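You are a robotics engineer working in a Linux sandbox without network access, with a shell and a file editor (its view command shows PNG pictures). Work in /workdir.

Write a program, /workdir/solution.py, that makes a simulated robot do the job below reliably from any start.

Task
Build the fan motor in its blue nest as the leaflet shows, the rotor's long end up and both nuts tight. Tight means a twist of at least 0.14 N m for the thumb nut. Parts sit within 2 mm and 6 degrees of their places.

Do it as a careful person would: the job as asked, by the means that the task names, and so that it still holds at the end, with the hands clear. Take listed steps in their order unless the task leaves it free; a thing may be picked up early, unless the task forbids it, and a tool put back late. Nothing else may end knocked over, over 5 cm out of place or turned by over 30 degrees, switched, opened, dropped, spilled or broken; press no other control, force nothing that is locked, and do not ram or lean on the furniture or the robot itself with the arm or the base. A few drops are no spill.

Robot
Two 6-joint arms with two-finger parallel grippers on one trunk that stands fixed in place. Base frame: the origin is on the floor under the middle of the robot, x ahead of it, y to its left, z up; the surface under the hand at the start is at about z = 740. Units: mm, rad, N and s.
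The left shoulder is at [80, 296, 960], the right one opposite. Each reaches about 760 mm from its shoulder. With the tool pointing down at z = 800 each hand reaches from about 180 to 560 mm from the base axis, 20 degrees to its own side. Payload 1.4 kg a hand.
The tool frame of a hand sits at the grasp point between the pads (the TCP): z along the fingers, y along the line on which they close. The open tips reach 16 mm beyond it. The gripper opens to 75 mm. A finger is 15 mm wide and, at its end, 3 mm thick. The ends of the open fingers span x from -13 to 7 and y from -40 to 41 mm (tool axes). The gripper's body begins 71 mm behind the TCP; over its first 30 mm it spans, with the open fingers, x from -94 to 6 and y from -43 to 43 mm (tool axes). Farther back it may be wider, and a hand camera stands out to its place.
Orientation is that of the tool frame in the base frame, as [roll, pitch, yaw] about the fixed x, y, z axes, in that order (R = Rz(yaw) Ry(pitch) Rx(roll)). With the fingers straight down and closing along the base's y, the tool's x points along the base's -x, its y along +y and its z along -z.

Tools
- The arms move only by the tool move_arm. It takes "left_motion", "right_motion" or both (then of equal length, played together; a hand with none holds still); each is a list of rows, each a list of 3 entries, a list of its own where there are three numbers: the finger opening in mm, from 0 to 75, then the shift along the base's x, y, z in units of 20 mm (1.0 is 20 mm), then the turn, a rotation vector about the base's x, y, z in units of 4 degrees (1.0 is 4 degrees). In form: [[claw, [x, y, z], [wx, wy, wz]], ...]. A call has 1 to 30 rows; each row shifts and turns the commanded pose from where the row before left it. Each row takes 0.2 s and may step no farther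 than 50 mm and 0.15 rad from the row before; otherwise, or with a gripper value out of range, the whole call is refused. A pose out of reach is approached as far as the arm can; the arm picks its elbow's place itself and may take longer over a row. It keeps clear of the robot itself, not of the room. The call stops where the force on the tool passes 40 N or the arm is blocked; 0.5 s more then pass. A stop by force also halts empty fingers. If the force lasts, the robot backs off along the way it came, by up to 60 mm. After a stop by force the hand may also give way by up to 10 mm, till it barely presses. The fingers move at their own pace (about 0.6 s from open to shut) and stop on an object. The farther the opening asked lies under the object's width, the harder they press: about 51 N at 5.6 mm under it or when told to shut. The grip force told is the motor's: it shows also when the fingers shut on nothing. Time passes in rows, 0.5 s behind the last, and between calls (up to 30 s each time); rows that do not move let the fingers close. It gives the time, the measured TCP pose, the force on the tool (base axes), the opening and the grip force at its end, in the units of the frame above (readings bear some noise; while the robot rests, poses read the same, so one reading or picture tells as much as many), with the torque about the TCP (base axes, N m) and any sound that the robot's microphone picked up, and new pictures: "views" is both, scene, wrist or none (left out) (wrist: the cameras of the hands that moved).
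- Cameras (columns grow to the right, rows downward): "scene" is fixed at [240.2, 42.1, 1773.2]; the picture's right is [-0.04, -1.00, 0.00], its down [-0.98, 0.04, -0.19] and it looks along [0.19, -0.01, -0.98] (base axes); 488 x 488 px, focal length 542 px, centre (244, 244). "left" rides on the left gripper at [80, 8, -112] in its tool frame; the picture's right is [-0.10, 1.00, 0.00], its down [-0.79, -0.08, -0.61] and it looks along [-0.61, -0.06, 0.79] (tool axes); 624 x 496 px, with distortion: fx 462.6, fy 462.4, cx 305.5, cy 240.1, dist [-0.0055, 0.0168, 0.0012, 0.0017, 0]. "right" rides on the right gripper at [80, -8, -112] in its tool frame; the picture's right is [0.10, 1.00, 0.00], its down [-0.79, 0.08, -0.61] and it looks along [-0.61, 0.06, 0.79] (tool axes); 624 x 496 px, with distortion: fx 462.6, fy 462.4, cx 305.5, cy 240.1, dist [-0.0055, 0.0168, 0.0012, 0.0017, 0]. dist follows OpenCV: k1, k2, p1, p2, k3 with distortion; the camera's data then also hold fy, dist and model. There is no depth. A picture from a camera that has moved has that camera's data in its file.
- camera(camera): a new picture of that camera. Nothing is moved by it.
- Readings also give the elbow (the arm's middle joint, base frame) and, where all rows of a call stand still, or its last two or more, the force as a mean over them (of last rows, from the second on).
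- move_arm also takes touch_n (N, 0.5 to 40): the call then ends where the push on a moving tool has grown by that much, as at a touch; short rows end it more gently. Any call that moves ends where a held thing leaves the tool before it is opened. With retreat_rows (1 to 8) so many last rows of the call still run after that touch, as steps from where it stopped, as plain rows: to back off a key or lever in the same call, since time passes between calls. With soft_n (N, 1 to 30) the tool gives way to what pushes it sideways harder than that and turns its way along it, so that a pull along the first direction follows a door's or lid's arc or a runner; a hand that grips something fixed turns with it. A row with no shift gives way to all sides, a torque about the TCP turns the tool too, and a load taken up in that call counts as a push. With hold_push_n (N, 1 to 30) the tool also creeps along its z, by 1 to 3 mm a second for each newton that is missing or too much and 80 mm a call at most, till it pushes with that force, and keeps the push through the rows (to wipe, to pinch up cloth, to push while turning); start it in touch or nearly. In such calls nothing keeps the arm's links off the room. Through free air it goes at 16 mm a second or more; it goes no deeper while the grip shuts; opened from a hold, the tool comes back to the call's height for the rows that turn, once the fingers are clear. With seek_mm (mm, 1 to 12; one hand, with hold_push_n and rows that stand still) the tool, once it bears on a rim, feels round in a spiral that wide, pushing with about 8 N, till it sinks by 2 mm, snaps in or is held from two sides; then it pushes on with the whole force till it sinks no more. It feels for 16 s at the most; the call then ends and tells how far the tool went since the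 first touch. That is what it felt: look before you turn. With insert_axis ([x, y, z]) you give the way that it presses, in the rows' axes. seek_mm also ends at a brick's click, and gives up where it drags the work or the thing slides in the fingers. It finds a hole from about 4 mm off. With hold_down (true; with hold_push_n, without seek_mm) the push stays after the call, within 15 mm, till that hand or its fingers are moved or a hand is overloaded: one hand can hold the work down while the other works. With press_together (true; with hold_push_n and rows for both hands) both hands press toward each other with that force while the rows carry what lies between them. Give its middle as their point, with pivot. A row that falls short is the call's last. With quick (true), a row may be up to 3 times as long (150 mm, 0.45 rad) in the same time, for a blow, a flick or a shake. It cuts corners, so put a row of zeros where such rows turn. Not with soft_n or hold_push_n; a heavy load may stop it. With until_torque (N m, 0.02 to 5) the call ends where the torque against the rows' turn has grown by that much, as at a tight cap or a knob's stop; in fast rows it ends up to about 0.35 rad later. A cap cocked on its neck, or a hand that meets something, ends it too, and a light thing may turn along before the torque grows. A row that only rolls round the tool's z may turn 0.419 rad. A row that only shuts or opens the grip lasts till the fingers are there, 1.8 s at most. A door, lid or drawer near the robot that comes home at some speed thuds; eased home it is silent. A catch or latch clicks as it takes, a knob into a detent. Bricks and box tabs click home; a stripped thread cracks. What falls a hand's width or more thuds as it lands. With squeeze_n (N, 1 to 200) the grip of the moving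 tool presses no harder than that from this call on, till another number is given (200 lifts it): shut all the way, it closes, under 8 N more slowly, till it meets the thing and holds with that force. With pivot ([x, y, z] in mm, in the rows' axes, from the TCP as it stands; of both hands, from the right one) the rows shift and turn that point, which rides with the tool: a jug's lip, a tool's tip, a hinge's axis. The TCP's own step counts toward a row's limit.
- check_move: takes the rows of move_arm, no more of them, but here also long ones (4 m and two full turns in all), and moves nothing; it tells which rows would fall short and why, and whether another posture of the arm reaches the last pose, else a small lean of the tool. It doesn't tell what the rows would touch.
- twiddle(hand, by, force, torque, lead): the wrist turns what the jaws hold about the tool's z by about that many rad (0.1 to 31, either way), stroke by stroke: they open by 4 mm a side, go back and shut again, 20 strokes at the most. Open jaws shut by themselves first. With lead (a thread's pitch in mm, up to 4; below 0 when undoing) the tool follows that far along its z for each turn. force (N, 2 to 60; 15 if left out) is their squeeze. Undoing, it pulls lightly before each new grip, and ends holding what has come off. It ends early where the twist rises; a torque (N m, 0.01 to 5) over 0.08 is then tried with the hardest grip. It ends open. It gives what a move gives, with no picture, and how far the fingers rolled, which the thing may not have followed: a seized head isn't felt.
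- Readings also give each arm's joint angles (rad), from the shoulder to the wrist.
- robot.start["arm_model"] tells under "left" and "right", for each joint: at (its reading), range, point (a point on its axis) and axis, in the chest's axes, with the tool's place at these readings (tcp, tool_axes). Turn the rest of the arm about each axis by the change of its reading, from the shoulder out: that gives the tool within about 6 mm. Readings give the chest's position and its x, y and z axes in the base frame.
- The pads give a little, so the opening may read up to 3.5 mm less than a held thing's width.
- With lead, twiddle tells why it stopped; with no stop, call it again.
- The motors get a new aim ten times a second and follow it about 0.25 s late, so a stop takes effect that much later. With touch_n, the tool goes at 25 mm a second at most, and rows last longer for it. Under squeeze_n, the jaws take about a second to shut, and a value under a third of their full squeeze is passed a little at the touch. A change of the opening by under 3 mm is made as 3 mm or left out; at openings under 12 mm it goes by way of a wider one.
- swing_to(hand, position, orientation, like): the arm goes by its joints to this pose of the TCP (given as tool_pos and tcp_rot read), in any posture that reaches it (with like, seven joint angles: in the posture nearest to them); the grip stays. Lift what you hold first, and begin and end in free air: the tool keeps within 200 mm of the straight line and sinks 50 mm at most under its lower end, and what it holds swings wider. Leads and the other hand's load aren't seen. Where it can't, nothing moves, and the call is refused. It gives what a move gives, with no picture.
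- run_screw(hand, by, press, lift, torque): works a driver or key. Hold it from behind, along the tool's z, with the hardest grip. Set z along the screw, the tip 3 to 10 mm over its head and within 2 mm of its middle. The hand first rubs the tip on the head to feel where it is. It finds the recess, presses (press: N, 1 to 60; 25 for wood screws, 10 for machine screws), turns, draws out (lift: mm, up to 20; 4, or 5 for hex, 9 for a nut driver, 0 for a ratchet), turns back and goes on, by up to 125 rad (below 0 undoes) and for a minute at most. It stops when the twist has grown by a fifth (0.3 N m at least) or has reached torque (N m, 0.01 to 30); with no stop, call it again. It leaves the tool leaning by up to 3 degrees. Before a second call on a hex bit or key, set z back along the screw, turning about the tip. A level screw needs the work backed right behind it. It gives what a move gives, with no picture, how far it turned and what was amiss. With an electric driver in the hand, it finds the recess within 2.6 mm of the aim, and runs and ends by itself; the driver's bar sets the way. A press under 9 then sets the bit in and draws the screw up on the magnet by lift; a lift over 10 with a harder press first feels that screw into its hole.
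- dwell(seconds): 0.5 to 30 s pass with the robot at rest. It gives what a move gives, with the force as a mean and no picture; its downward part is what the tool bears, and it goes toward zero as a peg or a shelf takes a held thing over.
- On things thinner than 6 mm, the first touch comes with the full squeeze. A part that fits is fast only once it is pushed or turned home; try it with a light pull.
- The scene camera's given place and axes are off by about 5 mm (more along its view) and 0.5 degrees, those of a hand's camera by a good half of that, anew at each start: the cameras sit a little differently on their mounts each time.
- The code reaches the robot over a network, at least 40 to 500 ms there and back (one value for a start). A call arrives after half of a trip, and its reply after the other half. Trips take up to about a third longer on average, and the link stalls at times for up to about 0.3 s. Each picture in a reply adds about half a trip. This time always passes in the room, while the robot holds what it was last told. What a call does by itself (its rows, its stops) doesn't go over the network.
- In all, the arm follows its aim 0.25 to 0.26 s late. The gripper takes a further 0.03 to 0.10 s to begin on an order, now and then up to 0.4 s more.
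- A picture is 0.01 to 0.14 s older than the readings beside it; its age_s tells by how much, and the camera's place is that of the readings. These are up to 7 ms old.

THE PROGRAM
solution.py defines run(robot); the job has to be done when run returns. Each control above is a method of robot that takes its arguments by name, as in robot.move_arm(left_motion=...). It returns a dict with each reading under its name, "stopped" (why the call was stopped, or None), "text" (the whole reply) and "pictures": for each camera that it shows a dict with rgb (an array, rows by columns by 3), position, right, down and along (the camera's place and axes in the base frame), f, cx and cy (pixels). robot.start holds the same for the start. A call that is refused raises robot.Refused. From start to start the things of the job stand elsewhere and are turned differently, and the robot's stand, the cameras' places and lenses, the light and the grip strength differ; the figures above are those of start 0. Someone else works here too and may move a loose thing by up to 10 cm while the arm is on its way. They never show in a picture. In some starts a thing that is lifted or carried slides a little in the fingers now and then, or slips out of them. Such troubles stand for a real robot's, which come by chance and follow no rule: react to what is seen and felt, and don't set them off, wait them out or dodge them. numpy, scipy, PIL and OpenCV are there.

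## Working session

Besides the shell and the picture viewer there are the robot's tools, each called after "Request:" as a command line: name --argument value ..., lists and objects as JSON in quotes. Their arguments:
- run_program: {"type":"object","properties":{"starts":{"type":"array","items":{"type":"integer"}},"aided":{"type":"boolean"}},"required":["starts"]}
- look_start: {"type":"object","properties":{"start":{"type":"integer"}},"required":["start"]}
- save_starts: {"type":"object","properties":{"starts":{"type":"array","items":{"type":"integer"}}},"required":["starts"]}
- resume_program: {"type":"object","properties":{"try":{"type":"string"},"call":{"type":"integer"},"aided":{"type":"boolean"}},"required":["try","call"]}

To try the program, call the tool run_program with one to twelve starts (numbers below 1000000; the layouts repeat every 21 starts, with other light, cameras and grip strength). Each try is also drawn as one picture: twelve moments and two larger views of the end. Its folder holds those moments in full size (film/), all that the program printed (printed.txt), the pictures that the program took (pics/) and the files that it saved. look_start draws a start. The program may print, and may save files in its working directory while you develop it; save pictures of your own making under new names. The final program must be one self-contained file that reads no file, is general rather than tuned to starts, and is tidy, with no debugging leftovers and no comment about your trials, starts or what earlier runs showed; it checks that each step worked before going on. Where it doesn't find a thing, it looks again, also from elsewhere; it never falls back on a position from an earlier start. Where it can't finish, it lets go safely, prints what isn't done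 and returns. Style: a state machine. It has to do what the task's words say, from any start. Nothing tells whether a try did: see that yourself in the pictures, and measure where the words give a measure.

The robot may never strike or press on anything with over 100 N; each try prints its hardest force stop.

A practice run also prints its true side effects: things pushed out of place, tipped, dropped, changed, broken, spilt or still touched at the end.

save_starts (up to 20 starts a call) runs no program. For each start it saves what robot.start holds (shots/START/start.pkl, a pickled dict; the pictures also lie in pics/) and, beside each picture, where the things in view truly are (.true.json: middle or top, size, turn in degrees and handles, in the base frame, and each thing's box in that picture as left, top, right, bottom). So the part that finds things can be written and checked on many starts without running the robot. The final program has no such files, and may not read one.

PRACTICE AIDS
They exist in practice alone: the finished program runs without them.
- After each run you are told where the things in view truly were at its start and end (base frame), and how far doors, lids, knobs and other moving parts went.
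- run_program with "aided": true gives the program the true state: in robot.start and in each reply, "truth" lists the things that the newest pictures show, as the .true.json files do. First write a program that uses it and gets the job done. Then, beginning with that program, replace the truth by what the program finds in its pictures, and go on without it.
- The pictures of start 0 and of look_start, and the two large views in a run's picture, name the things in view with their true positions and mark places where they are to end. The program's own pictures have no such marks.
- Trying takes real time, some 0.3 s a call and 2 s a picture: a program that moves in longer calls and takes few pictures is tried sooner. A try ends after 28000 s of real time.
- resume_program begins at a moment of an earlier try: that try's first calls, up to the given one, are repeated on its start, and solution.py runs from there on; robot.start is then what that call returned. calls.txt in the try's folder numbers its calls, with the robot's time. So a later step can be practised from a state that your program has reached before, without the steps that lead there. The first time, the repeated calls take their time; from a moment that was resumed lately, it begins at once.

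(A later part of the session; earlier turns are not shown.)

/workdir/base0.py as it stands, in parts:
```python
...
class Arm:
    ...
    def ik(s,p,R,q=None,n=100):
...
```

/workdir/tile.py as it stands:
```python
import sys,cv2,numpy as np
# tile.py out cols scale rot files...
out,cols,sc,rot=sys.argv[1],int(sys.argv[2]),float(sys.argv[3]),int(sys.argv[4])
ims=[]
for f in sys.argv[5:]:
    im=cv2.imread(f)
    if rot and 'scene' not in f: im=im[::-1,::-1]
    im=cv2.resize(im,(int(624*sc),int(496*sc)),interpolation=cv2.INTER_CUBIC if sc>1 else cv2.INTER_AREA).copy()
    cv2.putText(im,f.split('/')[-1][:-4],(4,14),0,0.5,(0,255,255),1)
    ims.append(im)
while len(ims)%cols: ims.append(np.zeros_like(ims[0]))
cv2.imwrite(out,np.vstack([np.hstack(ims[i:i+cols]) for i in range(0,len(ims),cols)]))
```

Request:
run_program --starts '[9]' --aided true

```text
start 9: the program ran to its end; ended at 88 s after 72 calls; force stops 0; side effects: none; picture: runs/004_start9/film.png
truly, at the start (base frame, mm): ball bearing middle [436.0, 452.0, 743.0], turned 1.0 degrees; ball bearing middle [483.0, 100.0, 743.0], turned 41.0 degrees; wound stator middle [662.0, 44.0, 758.0], turned 40.0 degrees; rotor middle [470.0, 44.0, 786.0], turned -138.0 degrees; front motor bracket middle [371.0, 148.0, 752.0], turned -74.0 degrees; thumb nut middle [579.0, 288.0, 746.0], turned -91.0 degrees; thumb nut middle [662.0, -103.0, 746.0], turned 128.0 degrees; rear motor bracket middle [535.0, 190.0, 783.0], turned -90.0 degrees
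truly, at the end (base frame, mm): ball bearing middle [436.0, 452.0, 743.0], turned 1.0 degrees; ball bearing middle [483.0, 100.0, 743.0], turned 41.0 degrees; wound stator middle [662.0, 44.0, 758.0], turned 40.0 degrees; rotor middle [470.0, 44.0, 786.0], turned -138.0 degrees; front motor bracket middle [371.0, 148.0, 752.0], turned -74.0 degrees; thumb nut middle [579.0, 288.0, 746.0], turned -91.0 degrees; thumb nut middle [662.0, -103.0, 746.0], turned 128.0 degrees; rear motor bracket middle [535.0, 190.0, 783.0], turned -90.0 degrees; motor leaflet middle [820.0, 167.0, 873.0], turned -90.0 degrees
, -0.6] T [-0.02, -0.04, 0.0] op 75.0 0.1
2 1 t 70.3 p [533.3 189.6 866.5] err [-1.7  -0.4  -5.5   0.01  0.43 -0.25] F [-2.1, 1.6, -1.7] T [-0.01, -0.06, -0.05] op 75.0 0.0
2 1 t 71.2 p [533.8 189.7 867.6] err [-1.2  -0.3  -5.4  -0.01  0.32 -0.25] F [-2.9, 1.1, -1.3] T [0.0, -0.07, 0.01] op 75.0 0.1
2 1 t 72.2 p [533.3 189.6 867.5] err [-1.7  -0.4  -6.5   0.03  0.48 -0.25] F [-1.7, 0.4, -1.0] T [0.01, -0.06, 0.01] op 75.0 0.0
2 1 t 73.2 p [533.5 189.8 868.9] err [-1.5  -0.2  -6.1   0.03  0.48 -0.25] F [2.3, -0.3, -0.9] T [0.02, -0.05, -0.01] op 75.0 0.0
2 1 t 74.1 p [533.2 189.6 868.7] err [-1.8  -0.4  -7.3   0.03  0.48 -0.25] F [0.2, 0.9, -1.6] T [-0.03, -0.02, -0.04] op 75.0 0.1
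2 -1 t 75.1 p [533.3 189.7 868.6] err [-1.7  -0.3  -6.4   0.03  0.48 -0.25] F [-2.8, 0.6, -1.4] T [0.0, -0.04, 0.01] op 75.0 0.1
2 -1 t 76.1 p [533.3 189.8 868.5] err [-1.7  -0.2  -5.5   0.03  0.48 -0.25] F [-1.4, 0.3, -2.0] T [-0.03, -0.01, 0.0] op 75.0 0.0
2 -1 t 77.0 p [533.3 189.9 868.5] err [-1.7  -0.1  -4.5   0.03  0.48 -0.25] F [-0.4, 0.7, -0.5] T [-0.01, 0.04, -0.02] op 75.0 0.1
2 -1 t 78.0 p [533.3 189.9 868.4] err [-1.7  -0.1  -3.6   0.03  0.48 -0.25] F [-0.3, -1.1, -0.4] T [-0.01, 0.03, -0.03] op 75.0 0.0
2 -1 t 78.9 p [533.3 189.9 868.4] err [-1.7  -0.1  -2.6   0.03  0.48 -0.25] F [0.4, 0.0, -0.4] T [-0.01, 0.04, -0.03] op 75.0 0.1
2 -1 t 79.9 p [533.6 189.9 868.4] err [-1.4  -0.1  -1.6   0.03  0.48 -0.25] F [0.1, 0.0, 1.3] T [-0.02, 0.03, 0.0] op 75.0 0.1
2 -1 t 80.9 p [533.6 189.9 868.5] err [-1.4  -0.1  -0.5   0.03  0.48 -0.25] F [1.2, -0.5, 1.1] T [-0.01, 0.07, -0.01] op 75.0 0.1
2 -1 t 81.8 p [534.2 188.9 868.5] err [-0.8  -1.1   0.5  -0.01  0.32 -0.36] F [-2.6, 1.4, 0.7] T [0.01, 0.11, 0.0] op 75.0 0.0
2 -1 t 82.8 p [534.3 189.2 867.4] err [-0.7  -0.8   0.4  -0.04  0.2  -0.25] F [3.2, -0.8, 1.3] T [0.0, 0.04, 0.0] op 75.0 0.0
2 -1 t 83.7 p [534.5 189.1 866.7] err [-0.5  -0.9   0.7  -0.06  0.09 -0.25] F [1.7, -0.8, 1.0] T [0.0, 0.01, -0.04] op 75.0 0.0
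2 1 t 84.7 p [534.5 189.1 866.9] err [-0.5  -0.9  -0.1  -0.06  0.09 -0.25] F [0.4, -0.4, 0.9] T [0.04, -0.01, -0.01] op 75.0 0.1
2 1 t 85.6 p [534.5 189.1 866.8] err [-0.5  -0.9  -1.2  -0.06  0.09 -0.25] F [1.3, -0.6, 0.9] T [-0.02, -0.01, -0.01] op 75.0 0.0
2 1 t 86.6 p [534.6 189.2 866.8] err [-0.4  -0.8  -2.2  -0.06  0.09 -0.25] F [-1.6, 0.5, -0.2] T [-0.05, -0.01, 0.01] op 75.0 0.0
2 1 t 87.6 p [534.5 189.  866.9] err [-0.5  -1.   -3.1  -0.06  0.09 -0.25] F [-0.2, 0.3, -1.1] T [-0.03, -0.04, -0.05] op 75.0 0.1
```

```bash
cd /workdir; cut -c1-130 runs/004_start9/printed.txt | sed -n '1,80p'; ls runs/004_start9/pics/*.png | tr '\n' ' '; python3 tile.py tmp/a.png 3 1 1 $(ls runs/004_start9/pics/*_left.png | sed -n 3,11p)
```

```text
 t 6.6 p [438.4 220.3 931.3] err [-1.6   0.3   1.3  -0.16 -0.38 -0.29] F [-9.5, 2.1, -2.7] T [-0.05, -0.08, -0.06] op 75.0 0.0
time_s: 6.6
left_tool_pos: [438.4, 220.3, 931.3]
left_tcp_rot: [-3.14, 0.007, 2.962]
left_ft_force: [-9.5, 2.1, -2.7]
left_torque: [-0.05, -0.08, -0.06]
left_opening: 75.0
left_finger_force: 0.0
left_joint angles: [0.204, 0.637, 0.0, 1.176, 1.321, 1.569, 0.024]
left_elbow: [233.0, 264.0, 1172.0]
right_tool_pos: [295.8, -379.2, 980.8]
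right_tcp_rot: [-3.138, -0.011, 3.139]
right_ft_force: [-4.2, 1.2, -2.5]
right_torque: [-0.05, 0.06, -0.04]
right_opening: 75.0
right_finger_force: 0.0
right_joint angles: [-0.272, 0.079, 0.0, 1.742, 1.328, 1.578, -0.269]
right_elbow: [98.9, -311.0, 1223.1]
left joints allow a turn about the tool's z of: [2.094, -2.094]
chest position: [0.1, 0.1, 960.0]
chest axes: [[1.0, 0.0, 0.0], [0.0, 1.0, 0.0], [0.0, 0.0, 1.0]]
((-40, 10, 130), -10, 0) t 8.4 p [494.6 200.8 875. ] err [-0.4   0.8   5.   -0.17 -0.44 -0.18] F [-7.7, 2.0, -1.7] T [-0.05, -0.01
((-20, 0, 125), -10, 10) t 9.8 p [513.4 190.6 858.6] err [-1.6   0.6  -6.4  -0.1   1.21 -0.28] F [8.0, -1.1, -0.2] T [-0.03, 0.03,
unreach (0, 0, 120) -10 -15
unreach (-10, 10, 130) -50 -10
((-10, 20, 120), -80, -10) t 13.1 p [526.6 210.7 860.7] err [ 1.6   0.7   0.7  -0.73 -0.34  0.69] F [1.3, -0.4, 0.8] T [-0.07, 0.0
((0, 30, 120), -70, 10) t 15.0 p [533.7 220.1 851.5] err [-1.3   0.1  -8.5   0.5   1.24 -0.68] F [7.4, -1.7, 1.0] T [0.04, -0.02, 
((-30, 0, 120), -10, 20) t 18.0 p [503.8 191.8 851.9] err [-1.2   1.8  -8.1   0.15  0.97 -0.41] F [-1.0, 1.3, -1.5] T [-0.02, -0.0
((-30, -20, 120), 40, 0) t 20.6 p [504.9 169.5 862.7] err [-0.1  -0.5   2.7   0.16 -0.69 -0.61] F [-8.5, 1.4, -1.0] T [0.05, -0.04
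((-10, -10, 120), 70, -10) t 22.7 p [526.4 179.7 863.6] err [ 1.4  -0.3   3.6   0.64 -1.   -0.75] F [-8.7, 0.5, -0.4] T [0.03, -0.
((-60, 0, 125), 0, 30) t 26.2 p [475.1 190.8 860.1] err [ 0.1   0.8  -4.9  -0.08  1.01  0.22] F [5.3, -1.0, -1.0] T [-0.04, 0.06, 
((-90, 0, 125), 0, 20) t 27.7 p [443.5 192.5 862.7] err [-1.5   2.5  -2.3   0.3   0.12  0.02] F [-6.0, 2.2, -1.6] T [0.04, -0.09, 
 t 29.6 p [535.  188.1 873.2] err [ 0.   -1.9   3.2   0.2  -0.67  0.35] F [-5.8, 0.8, -0.5] T [0.01, -0.06, 0.02] op 75.0 0.1
0 1 t 30.5 p [536.1 187.9 872.6] err [ 0.1  -2.1   2.6   0.2  -0.67  0.35] F [-6.1, 1.1, -0.8] T [-0.05, -0.08, 0.06] op 75.0 0.1
0 1 t 31.5 p [536.9 188.3 873.1] err [-0.1  -1.7   3.1   0.2  -0.67  0.35] F [-6.3, 0.4, -0.8] T [0.0, -0.09, 0.07] op 75.0 0.1
0 1 t 32.4 p [538.  188.1 872.5] err [ 0.   -1.9   2.5   0.2  -0.67  0.35] F [-6.4, 0.6, -1.3] T [0.03, -0.07, 0.08] op 75.0 0.0
0 1 t 33.5 p [539.1 187.8 873.4] err [ 0.1  -2.2   3.4  -0.16 -0.59  0.01] F [-3.7, 0.1, -0.5] T [0.03, 0.02, 0.08] op 75.0 0.0
0 1 t 34.5 p [539.1 187.9 873.4] err [-0.9  -2.1   3.4  -0.16 -0.59  0.01] F [-3.1, 0.1, 0.9] T [-0.01, 0.0, 0.06] op 75.0 0.1
0 1 t 35.4 p [540.  187.9 871.8] err [-1.   -2.1   1.8  -0.09 -0.49  0.03] F [-6.2, 0.9, -0.2] T [-0.02, -0.05, 0.04] op 75.0 0.1
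0 -1 t 36.4 p [540.  187.9 871.9] err [ 0.   -2.1   1.9  -0.09 -0.49  0.03] F [-3.7, -0.1, 0.7] T [0.01, -0.05, 0.02] op 75.0 0.1
0 -1 t 37.3 p [540.  187.9 871.9] err [ 1.   -2.1   1.9  -0.09 -0.49  0.03] F [-3.7, 0.7, -0.4] T [0.02, -0.01, -0.01] op 75.0 0.2
0 -1 t 38.3 p [539.9 187.9 872. ] err [ 1.9  -2.1   2.   -0.09 -0.49  0.03] F [2.6, -1.2, 1.3] T [0.04, 0.03, 0.06] op 75.0 0.1
0 -1 t 39.2 p [537.9 188.3 870. ] err [ 0.9  -1.7   0.   -0.02 -0.21  0.03] F [1.8, -1.5, 1.2] T [-0.01, 0.0, -0.01] op 75.0 0.0
0 -1 t 40.2 p [535.5 188.8 867.6] err [-0.5  -1.2  -2.4   0.1   0.29 -0.03] F [5.2, -1.4, 0.5] T [0.05, 0.02, 0.05] op 75.0 0.1
0 -1 t 41.2 p [533.2 189.5 864.6] err [-1.8  -0.5  -5.4   0.11  0.58  0.01] F [4.2, -0.7, 0.5] T [0.05, 0.05, 0.01] op 75.0 0.0
0 -1 t 42.1 p [531.9 189.5 862.7] err [-2.1  -0.5  -7.3   0.22  0.85  0.03] F [6.3, -1.4, 0.1] T [0.02, 0.05, 0.03] op 75.0 0.0
0 -1 t 43.3 p [531.2 189.4 862.4] err [-1.8  -0.6  -7.6   0.22  0.85  0.03] F [6.0, -1.1, -0.3] T [0.03, 0.06, 0.04] op 75.0 0.0
0 -1 t 44.2 p [529.7 189.6 862.5] err [-2.3  -0.4  -7.5   0.19  0.97  0.  ] F [4.5, -1.5, -0.3] T [0.03, 0.11, 0.0] op 75.0 0.1
0 -1 t 45.2 p [529.4 189.4 861.9] err [-1.6  -0.6  -8.1   0.19  0.97 -0.11] F [5.8, -1.6, -0.7] T [0.06, 0.06, -0.02] op 75.0 0.0
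0 1 t 46.2 p [529.5 189.8 861.9] err [-2.5  -0.2  -8.1   0.19  0.97  0.  ] F [4.1, -1.6, -0.3] T [0.01, 0.06, 0.01] op 75.0 0.0
0 1 t 47.2 p [529.5 190.  862.1] err [-3.5   0.   -7.9   0.19  0.97  0.  ] F [2.6, -1.3, -0.9] T [0.02, 0.05, 0.02] op 75.0 0.0
0 1 t 48.1 p [529.5 190.2 862. ] err [-4.5   0.2  -8.    0.19  0.97  0.  ] F [0.5, -0.7, -2.0] T [0.04, 0.0, 0.04] op 75.0 0.1
0 1 t 49.1 p [530.4 190.1 862.4] err [-4.6   0.1  -7.6   0.17  0.86  0.  ] F [-2.9, 0.8, -1.9] T [0.03, 0.01, 0.05] op 75.0 0.1
1 1 t 50.0 p [531.5 190.2 863.6] err [-3.5  -0.8  -6.4   0.15  0.57  0.03] F [-3.2, 0.4, -1.6] T [0.04, -0.02, 0.04] op 75.0 0.1
1 1 t 51.0 p [531.7 190.9 863.8] err [-3.3  -1.1  -6.2   0.15  0.57  0.03] F [0.6, -1.4, 0.0] T [0.04, 0.0, 0.09] op 75.0 0.0
1 1 t 51.9 p [532.3 191.7 864. ] err [-2.7  -1.3  -6.    0.15  0.57  0.14] F [-3.9, -0.5, -1.2] T [0.01, -0.05, 0.08] op 75.0 0.1
1 1 t 52.9 p [532.4 192.2 864. ] err [-2.6  -1.8  -6.    0.15  0.57  0.14] F [-0.8, -0.4, -0.9] T [0.0, 0.0, 0.03] op 75.0 0.0
1 1 t 53.9 p [532.4 193.1 863.8] err [-2.6  -1.9  -6.2   0.15  0.57  0.14] F [-2.1, -0.4, -1.2] T [0.03, 0.01, 0.02] op 75.0 0.1
1 1 t 54.9 p [533. 195. 864.] err [-2.   -1.   -6.    0.15  0.57  0.14] F [-0.5, -1.3, -1.3] T [0.02, 0.01, 0.03] op 75.0 0.1
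1 -1 t 55.8 p [532.9 194.8 864. ] err [-2.1  -0.2  -6.    0.15  0.57  0.14] F [-0.2, -0.8, -0.5] T [-0.02, 0.0, 0.05] op 75.0 0.1
1 -1 t 56.7 p [532.8 194.3 863.9] err [-2.2   0.3  -6.1   0.15  0.57  0.03] F [0.5, -0.5, -0.7] T [-0.04, -0.01, 0.05] op 75.0 0.1
1 -1 t 57.7 p [532.7 194.  863.9] err [-2.3   1.   -6.1   0.15  0.57  0.03] F [0.0, 0.4, -1.4] T [0.03, 0.0, 0.0] op 75.0 0.0
1 -1 t 58.7 p [532.6 193.4 864.3] err [-2.4   1.4  -5.7   0.15  0.57 -0.09] F [-1.6, -0.1, -0.6] T [0.0, -0.02, -0.01] op 75.0 0.1
1 -1 t 59.6 p [532.5 192.5 864. ] err [-2.5   1.5  -6.    0.1   0.58 -0.23] F [0.2, 1.1, -0.4] T [0.0, 0.01, 0.02] op 75.0 0.0
1 -1 t 60.6 p [532.5 192.4 864. ] err [-2.5   2.4  -6.    0.1   0.58 -0.23] F [-0.1, 1.1, -1.3] T [0.04, -0.03, -0.02] op 75.0 0.1
1 -1 t 61.7 p [532.  191.  863.9] err [-3.    2.   -6.1   0.1   0.58 -0.23] F [-6.6, 3.8, -2.0] T [-0.03, -0.08, -0.02] op 75.0 0.
1 -1 t 62.7 p [531.9 190.6 864.2] err [-3.1   2.6  -5.8   0.16  0.57 -0.26] F [-2.2, 1.8, -1.7] T [-0.03, 0.01, -0.04] op 75.0 0.0
1 -1 t 63.6 p [533.9 189.7 866.4] err [-1.1   2.7  -3.6   0.06  0.18 -0.32] F [-3.4, 2.4, -0.7] T [-0.01, -0.04, -0.02] op 75.0 0.
1 -1 t 64.6 p [533.9 188.7 866.3] err [-1.1   2.7  -3.7  -0.04  0.2  -0.37] F [-3.3, 1.7, -1.0] T [-0.01, -0.04, -0.06] op 75.0 0.
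1 1 t 65.5 p [533.8 188.7 866.4] err [-1.2   1.7  -3.6  -0.04  0.2  -0.37] F [-1.9, 0.8, -1.8] T [-0.02, -0.02, -0.05] op 75.0 0.0
1 1 t 66.5 p [533.8 188.9 866.4] err [-1.2   0.9  -3.6  -0.04  0.2  -0.37] F [-2.2, 0.9, -0.4] T [-0.02, -0.06, -0.08] op 75.0 0.1
1 1 t 67.4 p [533.9 189.2 866.3] err [-1.1   0.2  -3.7  -0.04  0.2  -0.37] F [-1.4, 0.2, -1.4] T [-0.02, 0.0, -0.03] op 75.0 0.0
1 1 t 68.3 p [533.8 189.3 866.6] err [-1.2  -0.7  -3.4  -0.04  0.2  -0.19] F [-2.0, 1.4, -0.1] T [0.02, -0.03, -0.05] op 75.0 0.0
2 1 t 69.3 p [533.7 189.4 866.6] err [-1.3  -0.6  -4.4  -0.01  0.32 -0.25] F [-2.2, 0.9, -0.6] T [-0.02, -0.04, 0.0] op 75.0 0.1
2 1 t 70.3 p [533.3 189.6 866.5] err [-1.7  -0.4  -5.5   0.01  0.43 -0.25] F [-2.1, 1.6, -1.7] T [-0.01, -0.06, -0.05] op 75.0 0.0
2 1 t 71.2 p [533.8 189.7 867.6] err [-1.2  -0.3  -5.4  -0.01  0.32 -0.25] F [-2.9, 1.1, -1.3] T [0.0, -0.07, 0.01] op 75.0 0.1
2 1 t 72.2 p [533.3 189.6 867.5] err [-1.7  -0.4  -6.5   0.03  0.48 -0.25] F [-1.7, 0.4, -1.0] T [0.01, -0.06, 0.01] op 75.0 0.0
2 1 t 73.2 p [533.5 189.8 868.9] err [-1.5  -0.2  -6.1   0.03  0.48 -0.25] F [2.3, -0.3, -0.9] T [0.02, -0.05, -0.01] op 75.0 0.0
2 1 t 74.1 p [533.2 189.6 868.7] err [-1.8  -0.4  -7.3   0.03  0.48 -0.25] F [0.2, 0.9, -1.6] T [-0.03, -0.02, -0.04] op 75.0 0.1
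2 -1 t 75.1 p [533.3 189.7 868.6] err [-1.7  -0.3  -6.4   0.03  0.48 -0.25] F [-2.8, 0.6, -1.4] T [0.0, -0.04, 0.01] op 75.0 0.1
runs/004_start9/pics/000_left.png runs/004_start9/pics/000_right.png runs/004_start9/pics/000_scene.png runs/004_start9/pics/002_left.png runs/004_start9/pics/004_left.png runs/004_start9/pics/005_left.png runs/004_start9/pics/006_left.png runs/004_start9/pics/008_left.png runs/004_start9/pics/009_left.png runs/004_start9/pics/010_left.png runs/004_start9/pics/012_left.png runs/004_start9/pics/013_left.png runs/004_start9/pics/015_left.png 
```

View /workdir/tmp/a.png

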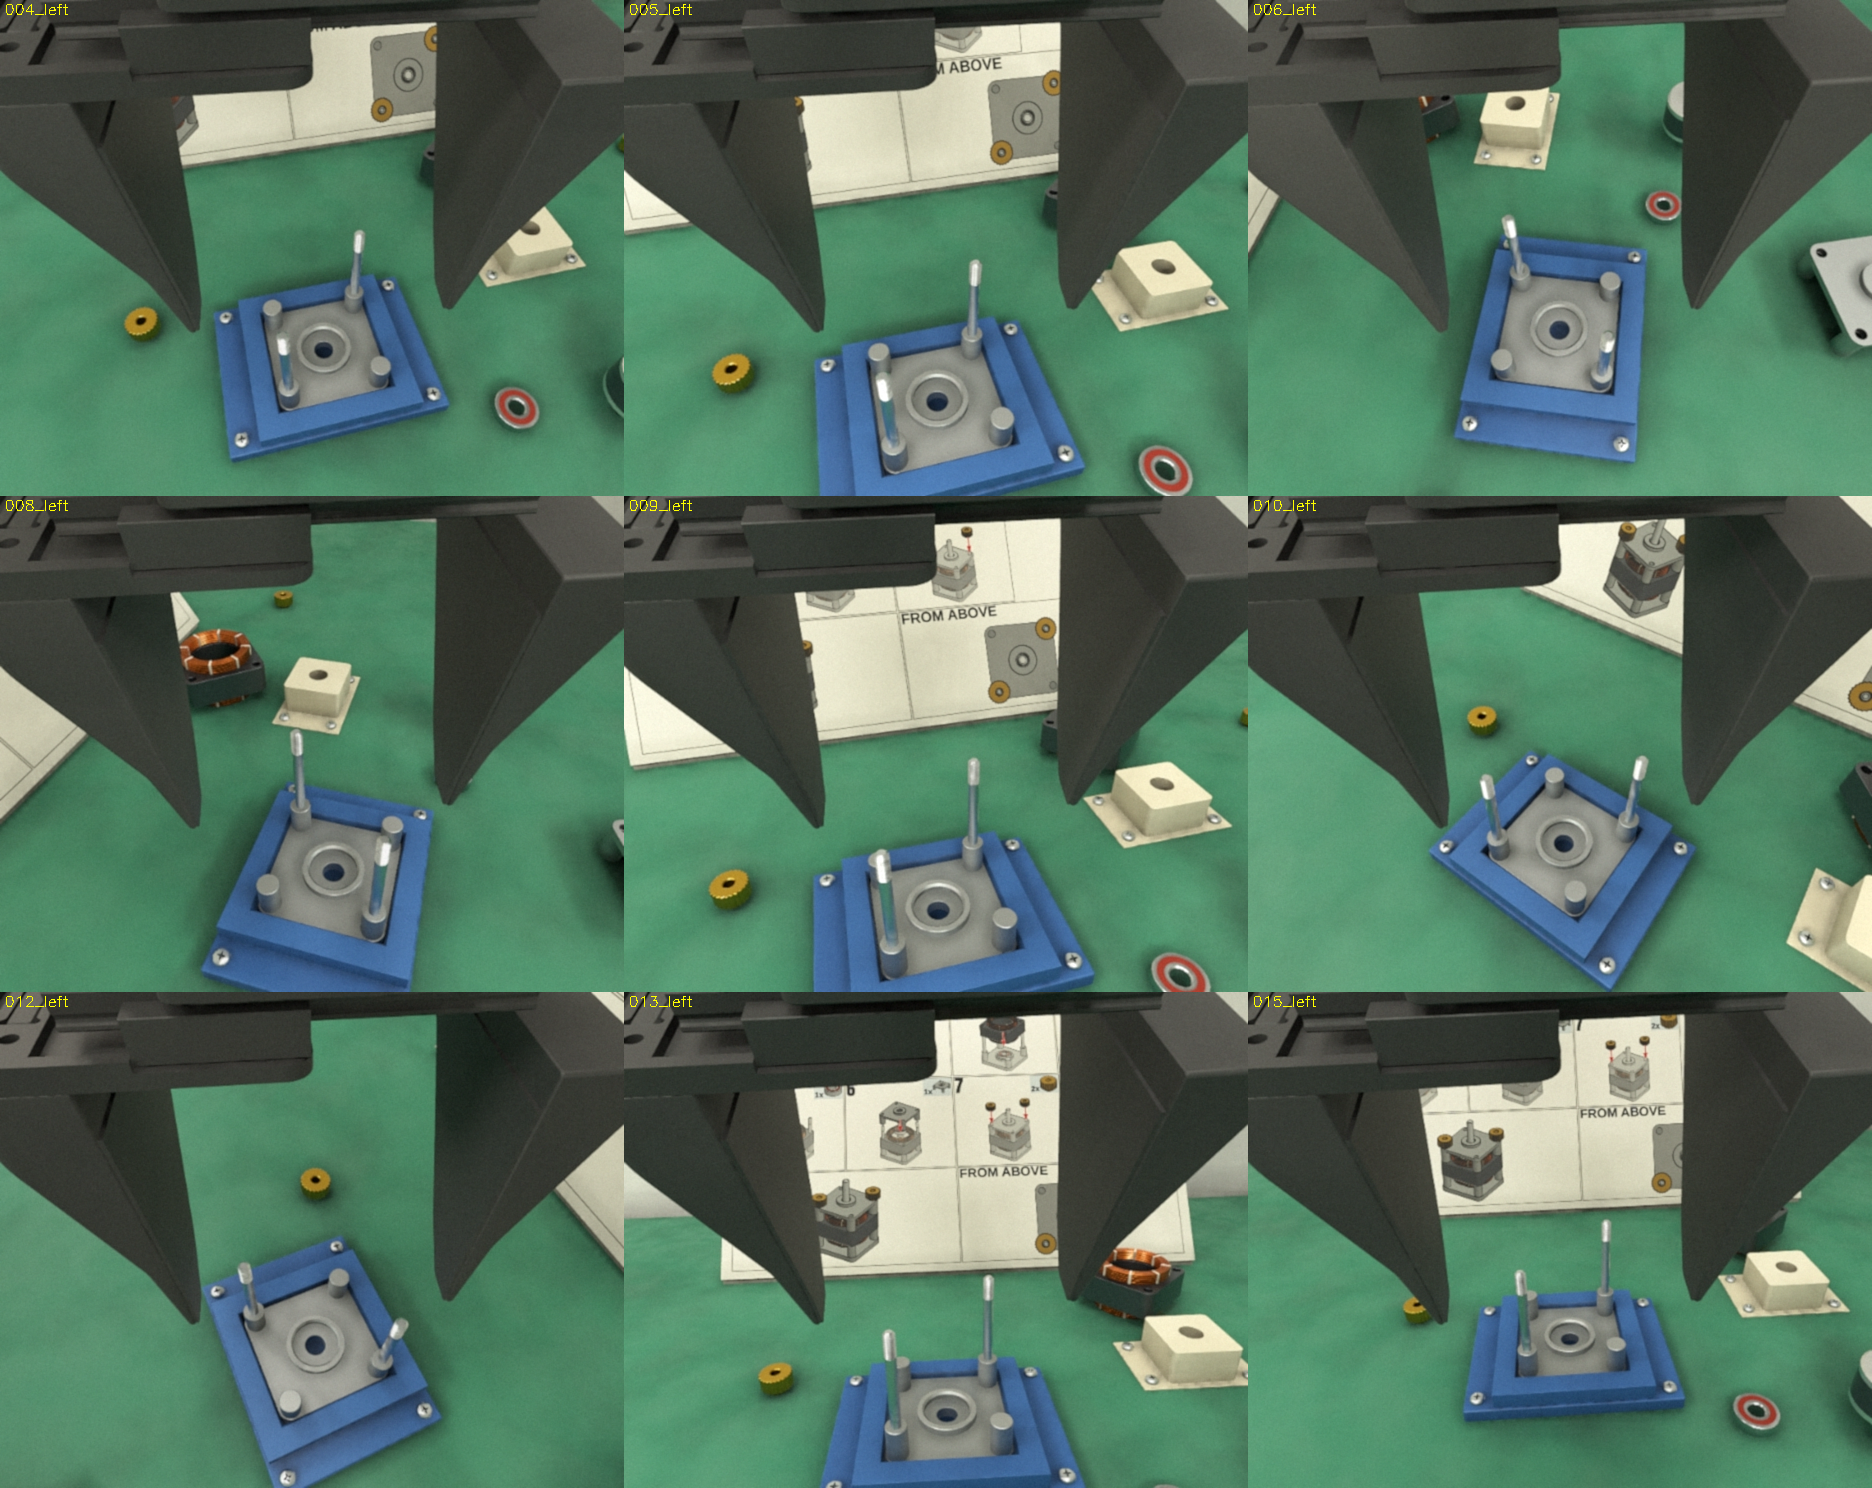

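```bash
cd /workdir; cat > an1.py <<'E'
exec(open('base0.py').read())
st,log=pickle.load(open('runs/004_start9/log.pkl','rb'))
a=Arm(st['arm_model']['left'],st['chest position'],st['chest axes'])
np.set_printoptions(precision=1,suppress=True,linewidth=200,formatter={'float':lambda x:f'{x:6.1f}'})
q0=None
for r in log:
    qm=np.array(r['left_joint angles'])[a.k]
    qp,_=a.ik(np.array(r['left_tool_pos']),Rot.from_euler('xyz',r['left_tcp_rot']).as_matrix(),qm)
    qc,_=a.ik(r['cp'],r['cR'],qm)
    if q0 is None:q0=(qc,qp)
    print('dcmd',1e3*(qc-q0[0]),'dmeas',1e3*(qp-q0[1]),'err',1e3*(qp-qc))
    q0=(qc,qp)
print(log[0].keys())
E
python3 an1.py
```

```text
dcmd [   0.0    0.0    0.0    0.0    0.0    0.0] dmeas [   0.0    0.0    0.0    0.0    0.0    0.0] err [   0.0  -15.7   19.2  -10.5   -1.4   -5.0]
dcmd [  17.2  320.3 -324.5    4.2   -0.0   17.2] dmeas [  15.6  319.5 -334.2   13.7    0.2   17.6] err [  -1.6  -16.5    9.4   -1.0   -1.3   -4.6]
dcmd [  14.0 -120.0  223.2 -277.5   10.6   13.1] dmeas [  12.9  -83.2  203.2 -266.0    4.0   11.3] err [  -2.6   20.3  -10.6   10.5   -7.8   -6.4]
dcmd [  90.1  275.5 -438.8  421.8  142.4 -1124.2] dmeas [  86.5  255.2 -435.0  409.3  139.7 -1112.8] err [  -6.3    0.0   -6.8   -2.1  -10.6    5.0]
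dcmd [-132.9 -205.1  327.8 -297.8 -302.3   42.0] dmeas [-124.5 -176.8  316.7 -281.7 -288.1   26.9] err [   2.1   28.3  -17.9   14.0    3.7  -10.1]
dcmd [  52.2 -290.3  523.2 -490.5  173.4 1088.3] dmeas [  46.0 -300.2  541.6 -506.5  164.5 1088.3] err [  -4.1   18.4    0.5   -2.1   -5.2  -10.1]
dcmd [ -35.4  335.1 -586.9  600.1  -24.1  841.5] dmeas [ -28.0  301.4 -571.6  590.4  -13.8  844.4] err [   3.4  -15.3   15.9  -11.8    5.1   -7.2]
dcmd [-103.4   42.8  -39.6   39.2 -169.4  416.7] dmeas [-101.9   48.4  -56.1   46.5 -161.3  416.0] err [   4.9   -9.8   -0.6   -4.4   13.3   -7.8]
dcmd [ 183.1 -613.0 1012.6 -947.3  312.5 -1072.0] dmeas [ 173.9 -584.6 1001.6 -933.1  293.4 -1061.6] err [  -4.4   18.6  -11.6    9.8   -5.9    2.6]
dcmd [   0.4   22.3  -77.5  225.0  -45.3   20.8] dmeas [   1.6    2.2  -54.3  208.1  -36.1   14.1] err [  -3.1   -1.5   11.6   -7.1    3.3   -4.1]
dcmd [ -61.8  239.0 -374.6   34.9  -97.4 -272.2] dmeas [ -52.0  229.7 -378.7   34.6  -89.8 -259.0] err [   6.7  -10.8    7.6   -7.3   10.9    9.0]
dcmd [  -0.5    3.9   -6.5    2.6   -0.2   -0.4] dmeas [  -0.1    5.1   -5.9    0.9   -0.1   -0.1] err [   7.1   -9.6    8.1   -9.0   11.1    9.3]
dcmd [  -0.5    3.9   -6.5    2.6   -0.2   -0.4] dmeas [  -1.3    2.2   -5.8    3.5   -0.5   -1.1] err [   6.3  -11.3    8.9   -8.1   10.7    8.7]
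dcmd [  -0.5    3.9   -6.6    2.6   -0.2   -0.4] dmeas [  -0.1    5.1   -6.0    0.9   -0.1   -0.1] err [   6.7  -10.2    9.5   -9.9   10.9    9.0]
dcmd [  -0.5    3.9   -6.6    2.6   -0.2   -0.4] dmeas [  -2.7    3.6   -9.7    6.0   -9.4   -5.1] err [   4.5  -10.5    6.3   -6.5    1.7    4.3]
dcmd [  -0.5    4.0   -6.6    2.7   -0.2   -0.4] dmeas [  -0.2   -0.1    0.2   -0.1   -0.1   -0.2] err [   4.8  -14.5   13.1   -9.2    1.8    4.6]
dcmd [  -0.5    4.0   -6.7    2.7   -0.2   -0.4] dmeas [  -0.2    6.9   -5.5    0.6    0.7   -0.1] err [   5.1  -11.6   14.3  -11.3    2.7    4.9]
dcmd [   0.5   -4.0    6.7   -2.7    0.2    0.4] dmeas [   0.0   -0.1   -0.2    0.3    0.0    0.0] err [   4.6   -7.7    7.4   -8.3    2.5    4.4]
dcmd [   0.5   -4.0    6.7   -2.7    0.2    0.5] dmeas [  -0.0    0.0   -0.0    0.0   -0.0   -0.0] err [   4.1   -3.7    0.7   -5.6    2.3    4.0]
dcmd [   0.5   -3.9    6.5   -2.6    0.2    0.4] dmeas [   0.0   -0.5    0.4    0.1    0.0    0.0] err [   3.7   -0.3   -5.4   -2.9    2.1    3.6]
dcmd [   0.5   -3.9    6.6   -2.6    0.2    0.5] dmeas [   0.2   -1.8    9.9   -3.1    0.3    0.2] err [   3.4    1.8   -2.1   -3.4    2.2    3.3]
dcmd [   0.5   -3.9    6.6   -2.6    0.2    0.4] dmeas [   0.1    0.6    6.6    1.8   -0.4   -0.8] err [   3.0    6.4   -2.1    1.1    1.5    2.1]
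dcmd [   0.5   -3.9    6.4   -2.6    0.2    0.4] dmeas [  -0.6   -2.0   14.4   -7.4   -0.9    0.3] err [   1.8    8.2    5.9   -3.8    0.5    1.9]
dcmd [   0.5   -3.9    6.4   -2.6    0.2    0.4] dmeas [   0.9    1.4    4.2   -0.7    1.2    0.9] err [   2.3   13.5    3.7   -1.9    1.4    2.4]
dcmd [   0.5   -3.9    6.4   -2.5    0.2    0.5] dmeas [   0.6   -2.3    5.0   -2.7    0.2    0.5] err [   2.3   15.1    2.3   -2.1    1.5    2.4]
dcmd [   0.5   -3.9    6.4   -2.5    0.2    0.5] dmeas [  -0.0   -4.3    6.3   -0.0   -1.0   -0.0] err [   1.8   14.7    2.2    0.5    0.2    1.9]
dcmd [   0.5   -3.8    6.3   -2.5    0.2    0.5] dmeas [   0.5   -0.3    3.0   -2.7   -0.6   -1.4] err [   1.7   18.2   -1.2    0.3   -0.6    0.1]
dcmd [  -0.5    3.8   -6.3    2.5   -0.2   -0.5] dmeas [  -0.8    0.0   -0.0    0.0    0.5    1.1] err [   1.5   14.4    5.1   -2.2    0.1    1.6]
dcmd [  -0.5    3.9   -6.4    2.5   -0.2   -0.5] dmeas [  -0.4   -0.4   -0.2    0.6   -0.2   -0.4] err [   1.5   10.2   11.4   -4.2    0.1    1.7]
dcmd [  -0.5    3.9   -6.4    2.5   -0.2   -0.5] dmeas [  -0.4   -0.1    0.5   -0.5   -0.2   -0.4] err [   1.6    6.2   18.3   -7.2    0.2    1.8]
dcmd [  -0.5    3.9   -6.4    2.6   -0.2   -0.4] dmeas [  -0.2    1.3   -3.4    0.1   -0.1   -0.2] err [   1.9    3.7   21.3   -9.7    0.3    2.0]
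dcmd [  -2.1   -0.9    1.5   -0.6   -0.9   -1.9] dmeas [  -0.4   -1.5   -1.2   -2.3    0.8   -0.4] err [   3.6    3.0   18.6  -11.3    2.0    3.6]
dcmd [  -2.1   -0.9    1.5   -0.6   -0.9   -1.9] dmeas [  -1.6   -0.1   -0.7    0.8   -0.7   -1.5] err [   4.1    3.8   16.5  -10.0    2.3    4.0]
dcmd [  -2.1   -0.9    1.5   -0.6   -0.9   -1.9] dmeas [  -1.9    1.4   -3.1    1.7    0.0    0.1] err [   4.4    6.1   11.9   -7.7    3.2    6.1]
dcmd [  -2.1   -0.9    1.4   -0.6   -0.9   -1.9] dmeas [  -1.1   -0.1    0.1   -0.0   -0.5   -1.0] err [   5.4    6.9   10.6   -7.2    3.7    7.0]
dcmd [  -2.1   -0.9    1.4   -0.6   -0.9   -1.9] dmeas [  -1.9   -0.6    1.8   -1.2   -0.8   -1.8] err [   5.6    7.2   10.9   -7.8    3.8    7.2]
dcmd [  -2.1   -0.9    1.4   -0.5   -0.9   -1.9] dmeas [  -4.4    0.4   -1.6    1.1   -1.8   -4.0] err [   3.4    8.5    7.9   -6.1    2.9    5.2]
dcmd [   2.1    0.9   -1.4    0.5    0.9    1.9] dmeas [   0.5   -0.2    0.4   -0.1    0.2    0.4] err [   1.8    7.4    9.7   -6.8    2.2    3.6]
dcmd [   2.1    0.9   -1.4    0.6    0.9    1.9] dmeas [   1.0    0.2    0.1   -0.3   -0.4   -0.9] err [   0.6    6.7   11.3   -7.7    0.9    0.8]
dcmd [   2.1    0.9   -1.4    0.6    0.9    1.9] dmeas [   0.7   -0.1    0.2   -0.1    0.3    0.6] err [  -0.8    5.7   12.9   -8.3    0.2   -0.5]
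dcmd [   2.1    0.9   -1.5    0.6    0.9    1.9] dmeas [   1.2   -0.3   -1.1    1.4   -0.3   -0.7] err [  -1.8    4.6   13.2   -7.5   -1.0   -3.2]
dcmd [   2.1    0.9   -1.5    0.6    0.9    1.9] dmeas [   1.5    0.7    0.0   -0.7   -1.2   -0.5] err [  -2.4    4.4   14.7   -8.8   -3.1   -5.6]
dcmd [   2.1    0.9   -1.5    0.6    0.9    1.9] dmeas [   0.2    0.1   -0.1    0.1    0.1    0.2] err [  -4.3    3.6   16.1   -9.3   -3.9   -7.3]
dcmd [   2.1    0.9   -1.5    0.6    0.9    1.9] dmeas [   3.2   -0.6    1.4   -0.8    1.3    2.9] err [  -3.2    2.1   19.0  -10.7   -3.5   -6.3]
dcmd [   2.1    0.9   -1.5    0.6    0.9    1.9] dmeas [   1.3   -0.4   -0.6    1.0    1.3    0.2] err [  -4.1    0.8   19.8  -10.3   -3.1   -8.0]
dcmd [   2.1    0.9   -1.5    0.6    0.9    1.9] dmeas [   0.8    0.0   -7.4    0.3   -0.3   -0.2] err [  -5.4   -0.1   14.0  -10.6   -4.3  -10.1]
dcmd [   2.1    0.9   -1.6    0.6    0.9    1.9] dmeas [   1.4    1.0   -1.3    0.3   -1.4    1.3] err [  -6.1    0.0   14.3  -11.0   -6.6  -10.7]
dcmd [  -2.1   -0.9    1.6   -0.6   -0.9   -1.9] dmeas [   0.0   -0.5    0.4    0.1    0.0    0.0] err [  -4.0    0.5   13.1  -10.3   -5.7   -8.8]
dcmd [  -2.1   -1.0    1.7   -0.7   -0.9   -1.9] dmeas [  -0.4   -0.2    0.3   -0.1   -0.2   -0.4] err [  -2.3    1.3   11.8   -9.7   -4.9   -7.2]
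dcmd [  -2.1   -0.8    1.4   -0.5   -0.9   -1.9] dmeas [  -0.7    0.2    0.0   -0.3   -0.3   -0.6] err [  -0.8    2.3   10.4   -9.4   -4.3   -5.9]
dcmd [  -2.1   -0.9    1.5   -0.6   -0.9   -1.9] dmeas [   0.0   -0.8    0.1    0.7    1.3    2.8] err [   1.3    2.5    9.0   -8.1   -2.2   -1.2]
dcmd [   0.0   -1.0   -2.4    3.4    0.0    0.0] dmeas [  -0.2    1.3   -2.6    3.3   -0.5   -1.1] err [   1.1    4.7    8.8   -8.2   -2.7   -2.4]
dcmd [  -0.0   -1.0   -2.4    3.4   -0.0   -0.0] dmeas [  -0.2    0.1   -0.3    2.2   -0.1   -0.2] err [   0.9    5.9   10.9   -9.5   -2.8   -2.6]
dcmd [  -0.0   -1.0   -2.4    3.4   -0.0   -0.0] dmeas [  -0.5   -1.1   -2.3    1.3   -0.2   -0.4] err [   0.4    5.8   11.1  -11.6   -3.0   -3.0]
dcmd [  -0.0   -1.0   -2.5    3.4   -0.0   -0.0] dmeas [   0.5    0.9   -1.8    3.9    0.2    0.4] err [   0.9    7.7   11.8  -11.1   -2.8   -2.6]
dcmd [   0.0   -1.0   -2.5    3.4    0.0    0.0] dmeas [  -0.5   -0.8   -4.3    5.2   -0.2   -0.5] err [   0.4    7.8    9.9   -9.4   -3.0   -3.0]
dcmd [   0.0   -1.0   -2.5    3.5    0.0    0.0] dmeas [   0.6   -0.8    2.1   -1.3    0.2    0.5] err [   0.9    8.0   14.5  -14.2   -2.8   -2.5]
dcmd [  -0.0    1.0    2.5   -3.5   -0.0   -0.0] dmeas [  -0.3    0.4   -0.3   -0.1   -0.1   -0.2] err [   0.7    7.4   11.8  -10.9   -2.9   -2.8]
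dcmd [  -0.0    1.0    2.5   -3.4   -0.0   -0.0] dmeas [  -0.2    0.0    0.4   -0.4   -0.1   -0.2] err [   0.5    6.5    9.7   -7.8   -2.9   -3.0]
dcmd [  -0.0    1.0    2.5   -3.4   -0.0   -0.0] dmeas [  -0.2   -0.1    0.2   -0.1   -0.1   -0.2] err [   0.2    5.4    7.4   -4.4   -3.0   -3.1]
dcmd [  -0.0    0.9    2.5   -3.4   -0.0   -0.0] dmeas [  -0.0    0.1    0.2   -0.3   -0.0   -0.0] err [   0.2    4.6    5.1   -1.3   -3.0   -3.1]
dcmd [  -0.0    1.0    2.4   -3.4   -0.0   -0.0] dmeas [   0.0    0.0    0.0    0.0    0.0    0.0] err [   0.2    3.5    2.7    2.1   -3.0   -3.1]
dcmd [   0.0    1.0    2.4   -3.4    0.0    0.0] dmeas [  -0.1    1.2   -1.9    0.8   -0.1   -0.1] err [   0.1    3.7   -1.6    6.3   -3.1   -3.3]
dcmd [  -0.0    1.0    2.4   -3.4   -0.0   -0.0] dmeas [   0.0   -0.1   -0.2    0.3    0.0    0.0] err [   0.1    2.5   -4.2   10.0   -3.1   -3.3]
dcmd [   0.0    1.0    2.4   -3.4    0.0    0.0] dmeas [   1.7    0.6   -0.2   -3.3   -0.1   -0.3] err [   1.8    2.1   -6.8   10.1   -3.2   -3.5]
dcmd [  -0.0    1.1    2.3   -3.4   -0.0   -0.0] dmeas [  -0.6   -0.5    5.8   -7.3    0.6    1.3] err [   1.2    0.5   -3.3    6.1   -2.6   -2.2]
dcmd [   0.0    1.1    2.3   -3.4    0.0    0.0] dmeas [   0.1   -0.1    3.6   -5.5    0.0    0.1] err [   1.3   -0.7   -2.0    4.1   -2.6   -2.1]
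dcmd [   0.0   -1.1   -2.3    3.4    0.0    0.0] dmeas [   0.0   -0.2   -0.5    0.7    0.0    0.0] err [   1.3    0.2   -0.2    1.4   -2.6   -2.1]
dcmd [   0.0   -1.1   -2.3    3.4    0.0    0.0] dmeas [  -0.0    0.1    0.2   -0.3   -0.0   -0.0] err [   1.3    1.3    2.4   -2.4   -2.6   -2.1]
dcmd [   0.0   -1.1   -2.3    3.4    0.0    0.0] dmeas [  -0.3    0.3   -0.5    0.2   -0.1   -0.2] err [   1.1    2.7    4.2   -5.6   -2.7   -2.4]
dcmd [   0.0   -1.1   -2.3    3.4    0.0    0.0] dmeas [   0.5   -0.3    0.1    0.2    0.2    0.4] err [   1.6    3.4    6.7   -8.7   -2.5   -1.9]
dict_keys(['stopped', 'text', 'time_s', 'left_tool_pos', 'left_tcp_rot', 'left_ft_force', 'left_torque', 'left_opening', 'left_finger_force', 'left_joint angles', 'left_elbow', 'right_tool_pos', 'right_tcp_rot', 'right_ft_force', 'right_torque', 'right_opening', 'right_finger_force', 'right_joint angles', 'right_elbow', "left joints allow a turn about the tool's z of", 'chest position', 'chest axes', 'truth', 'pictures', 'cp', 'cR', 'hand'])
```

```bash
cd /workdir; cat > crop.py <<'E'
import sys,cv2,numpy as np
# crop.py out scale (file x0 y0 x1 y1)...   coords in the upright (rotated) picture
out,sc=sys.argv[1],float(sys.argv[2]);a=sys.argv[3:];ims=[]
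for i in range(0,len(a),5):
    im=cv2.imread(a[i]);
    if 'scene' not in a[i] and '/v_' not in a[i]: im=im[::-1,::-1]
    x0,y0,x1,y1=map(int,a[i+1:i+5])
    c=cv2.resize(im[y0:y1,x0:x1],None,fx=sc,fy=sc,interpolation=cv2.INTER_CUBIC)
    c=(255*(c/255.)**0.8).astype(np.uint8)
    for x in range((x0+19)//20*20,x1,20):
        cv2.line(c,(int((x-x0+.5)*sc),0),(int((x-x0+.5)*sc),6),(0,255,255),1);cv2.putText(c,str(x),(int((x-x0)*sc)-10,18),0,0.35,(0,255,255),1)
    for y in range((y0+19)//20*20,y1,20):
        cv2.line(c,(0,int((y-y0+.5)*sc)),(6,int((y-y0+.5)*sc)),(0,255,255),1);cv2.putText(c,str(y),(8,int((y-y0)*sc)+5),0,0.35,(0,255,255),1)
    ims.append(c)
H=max(i.shape[0] for i in ims)
cv2.imwrite(out,np.hstack([np.pad(i,((0,H-i.shape[0]),(0,4),(0,0))) for i in ims]))
E
P=runs/003_start0/pics; python3 crop.py tmp/a.png 3.5 $P/016_left.png 200 110 480 400 $P/018_left.png 190 230 440 496
```

```text
(no output)
```

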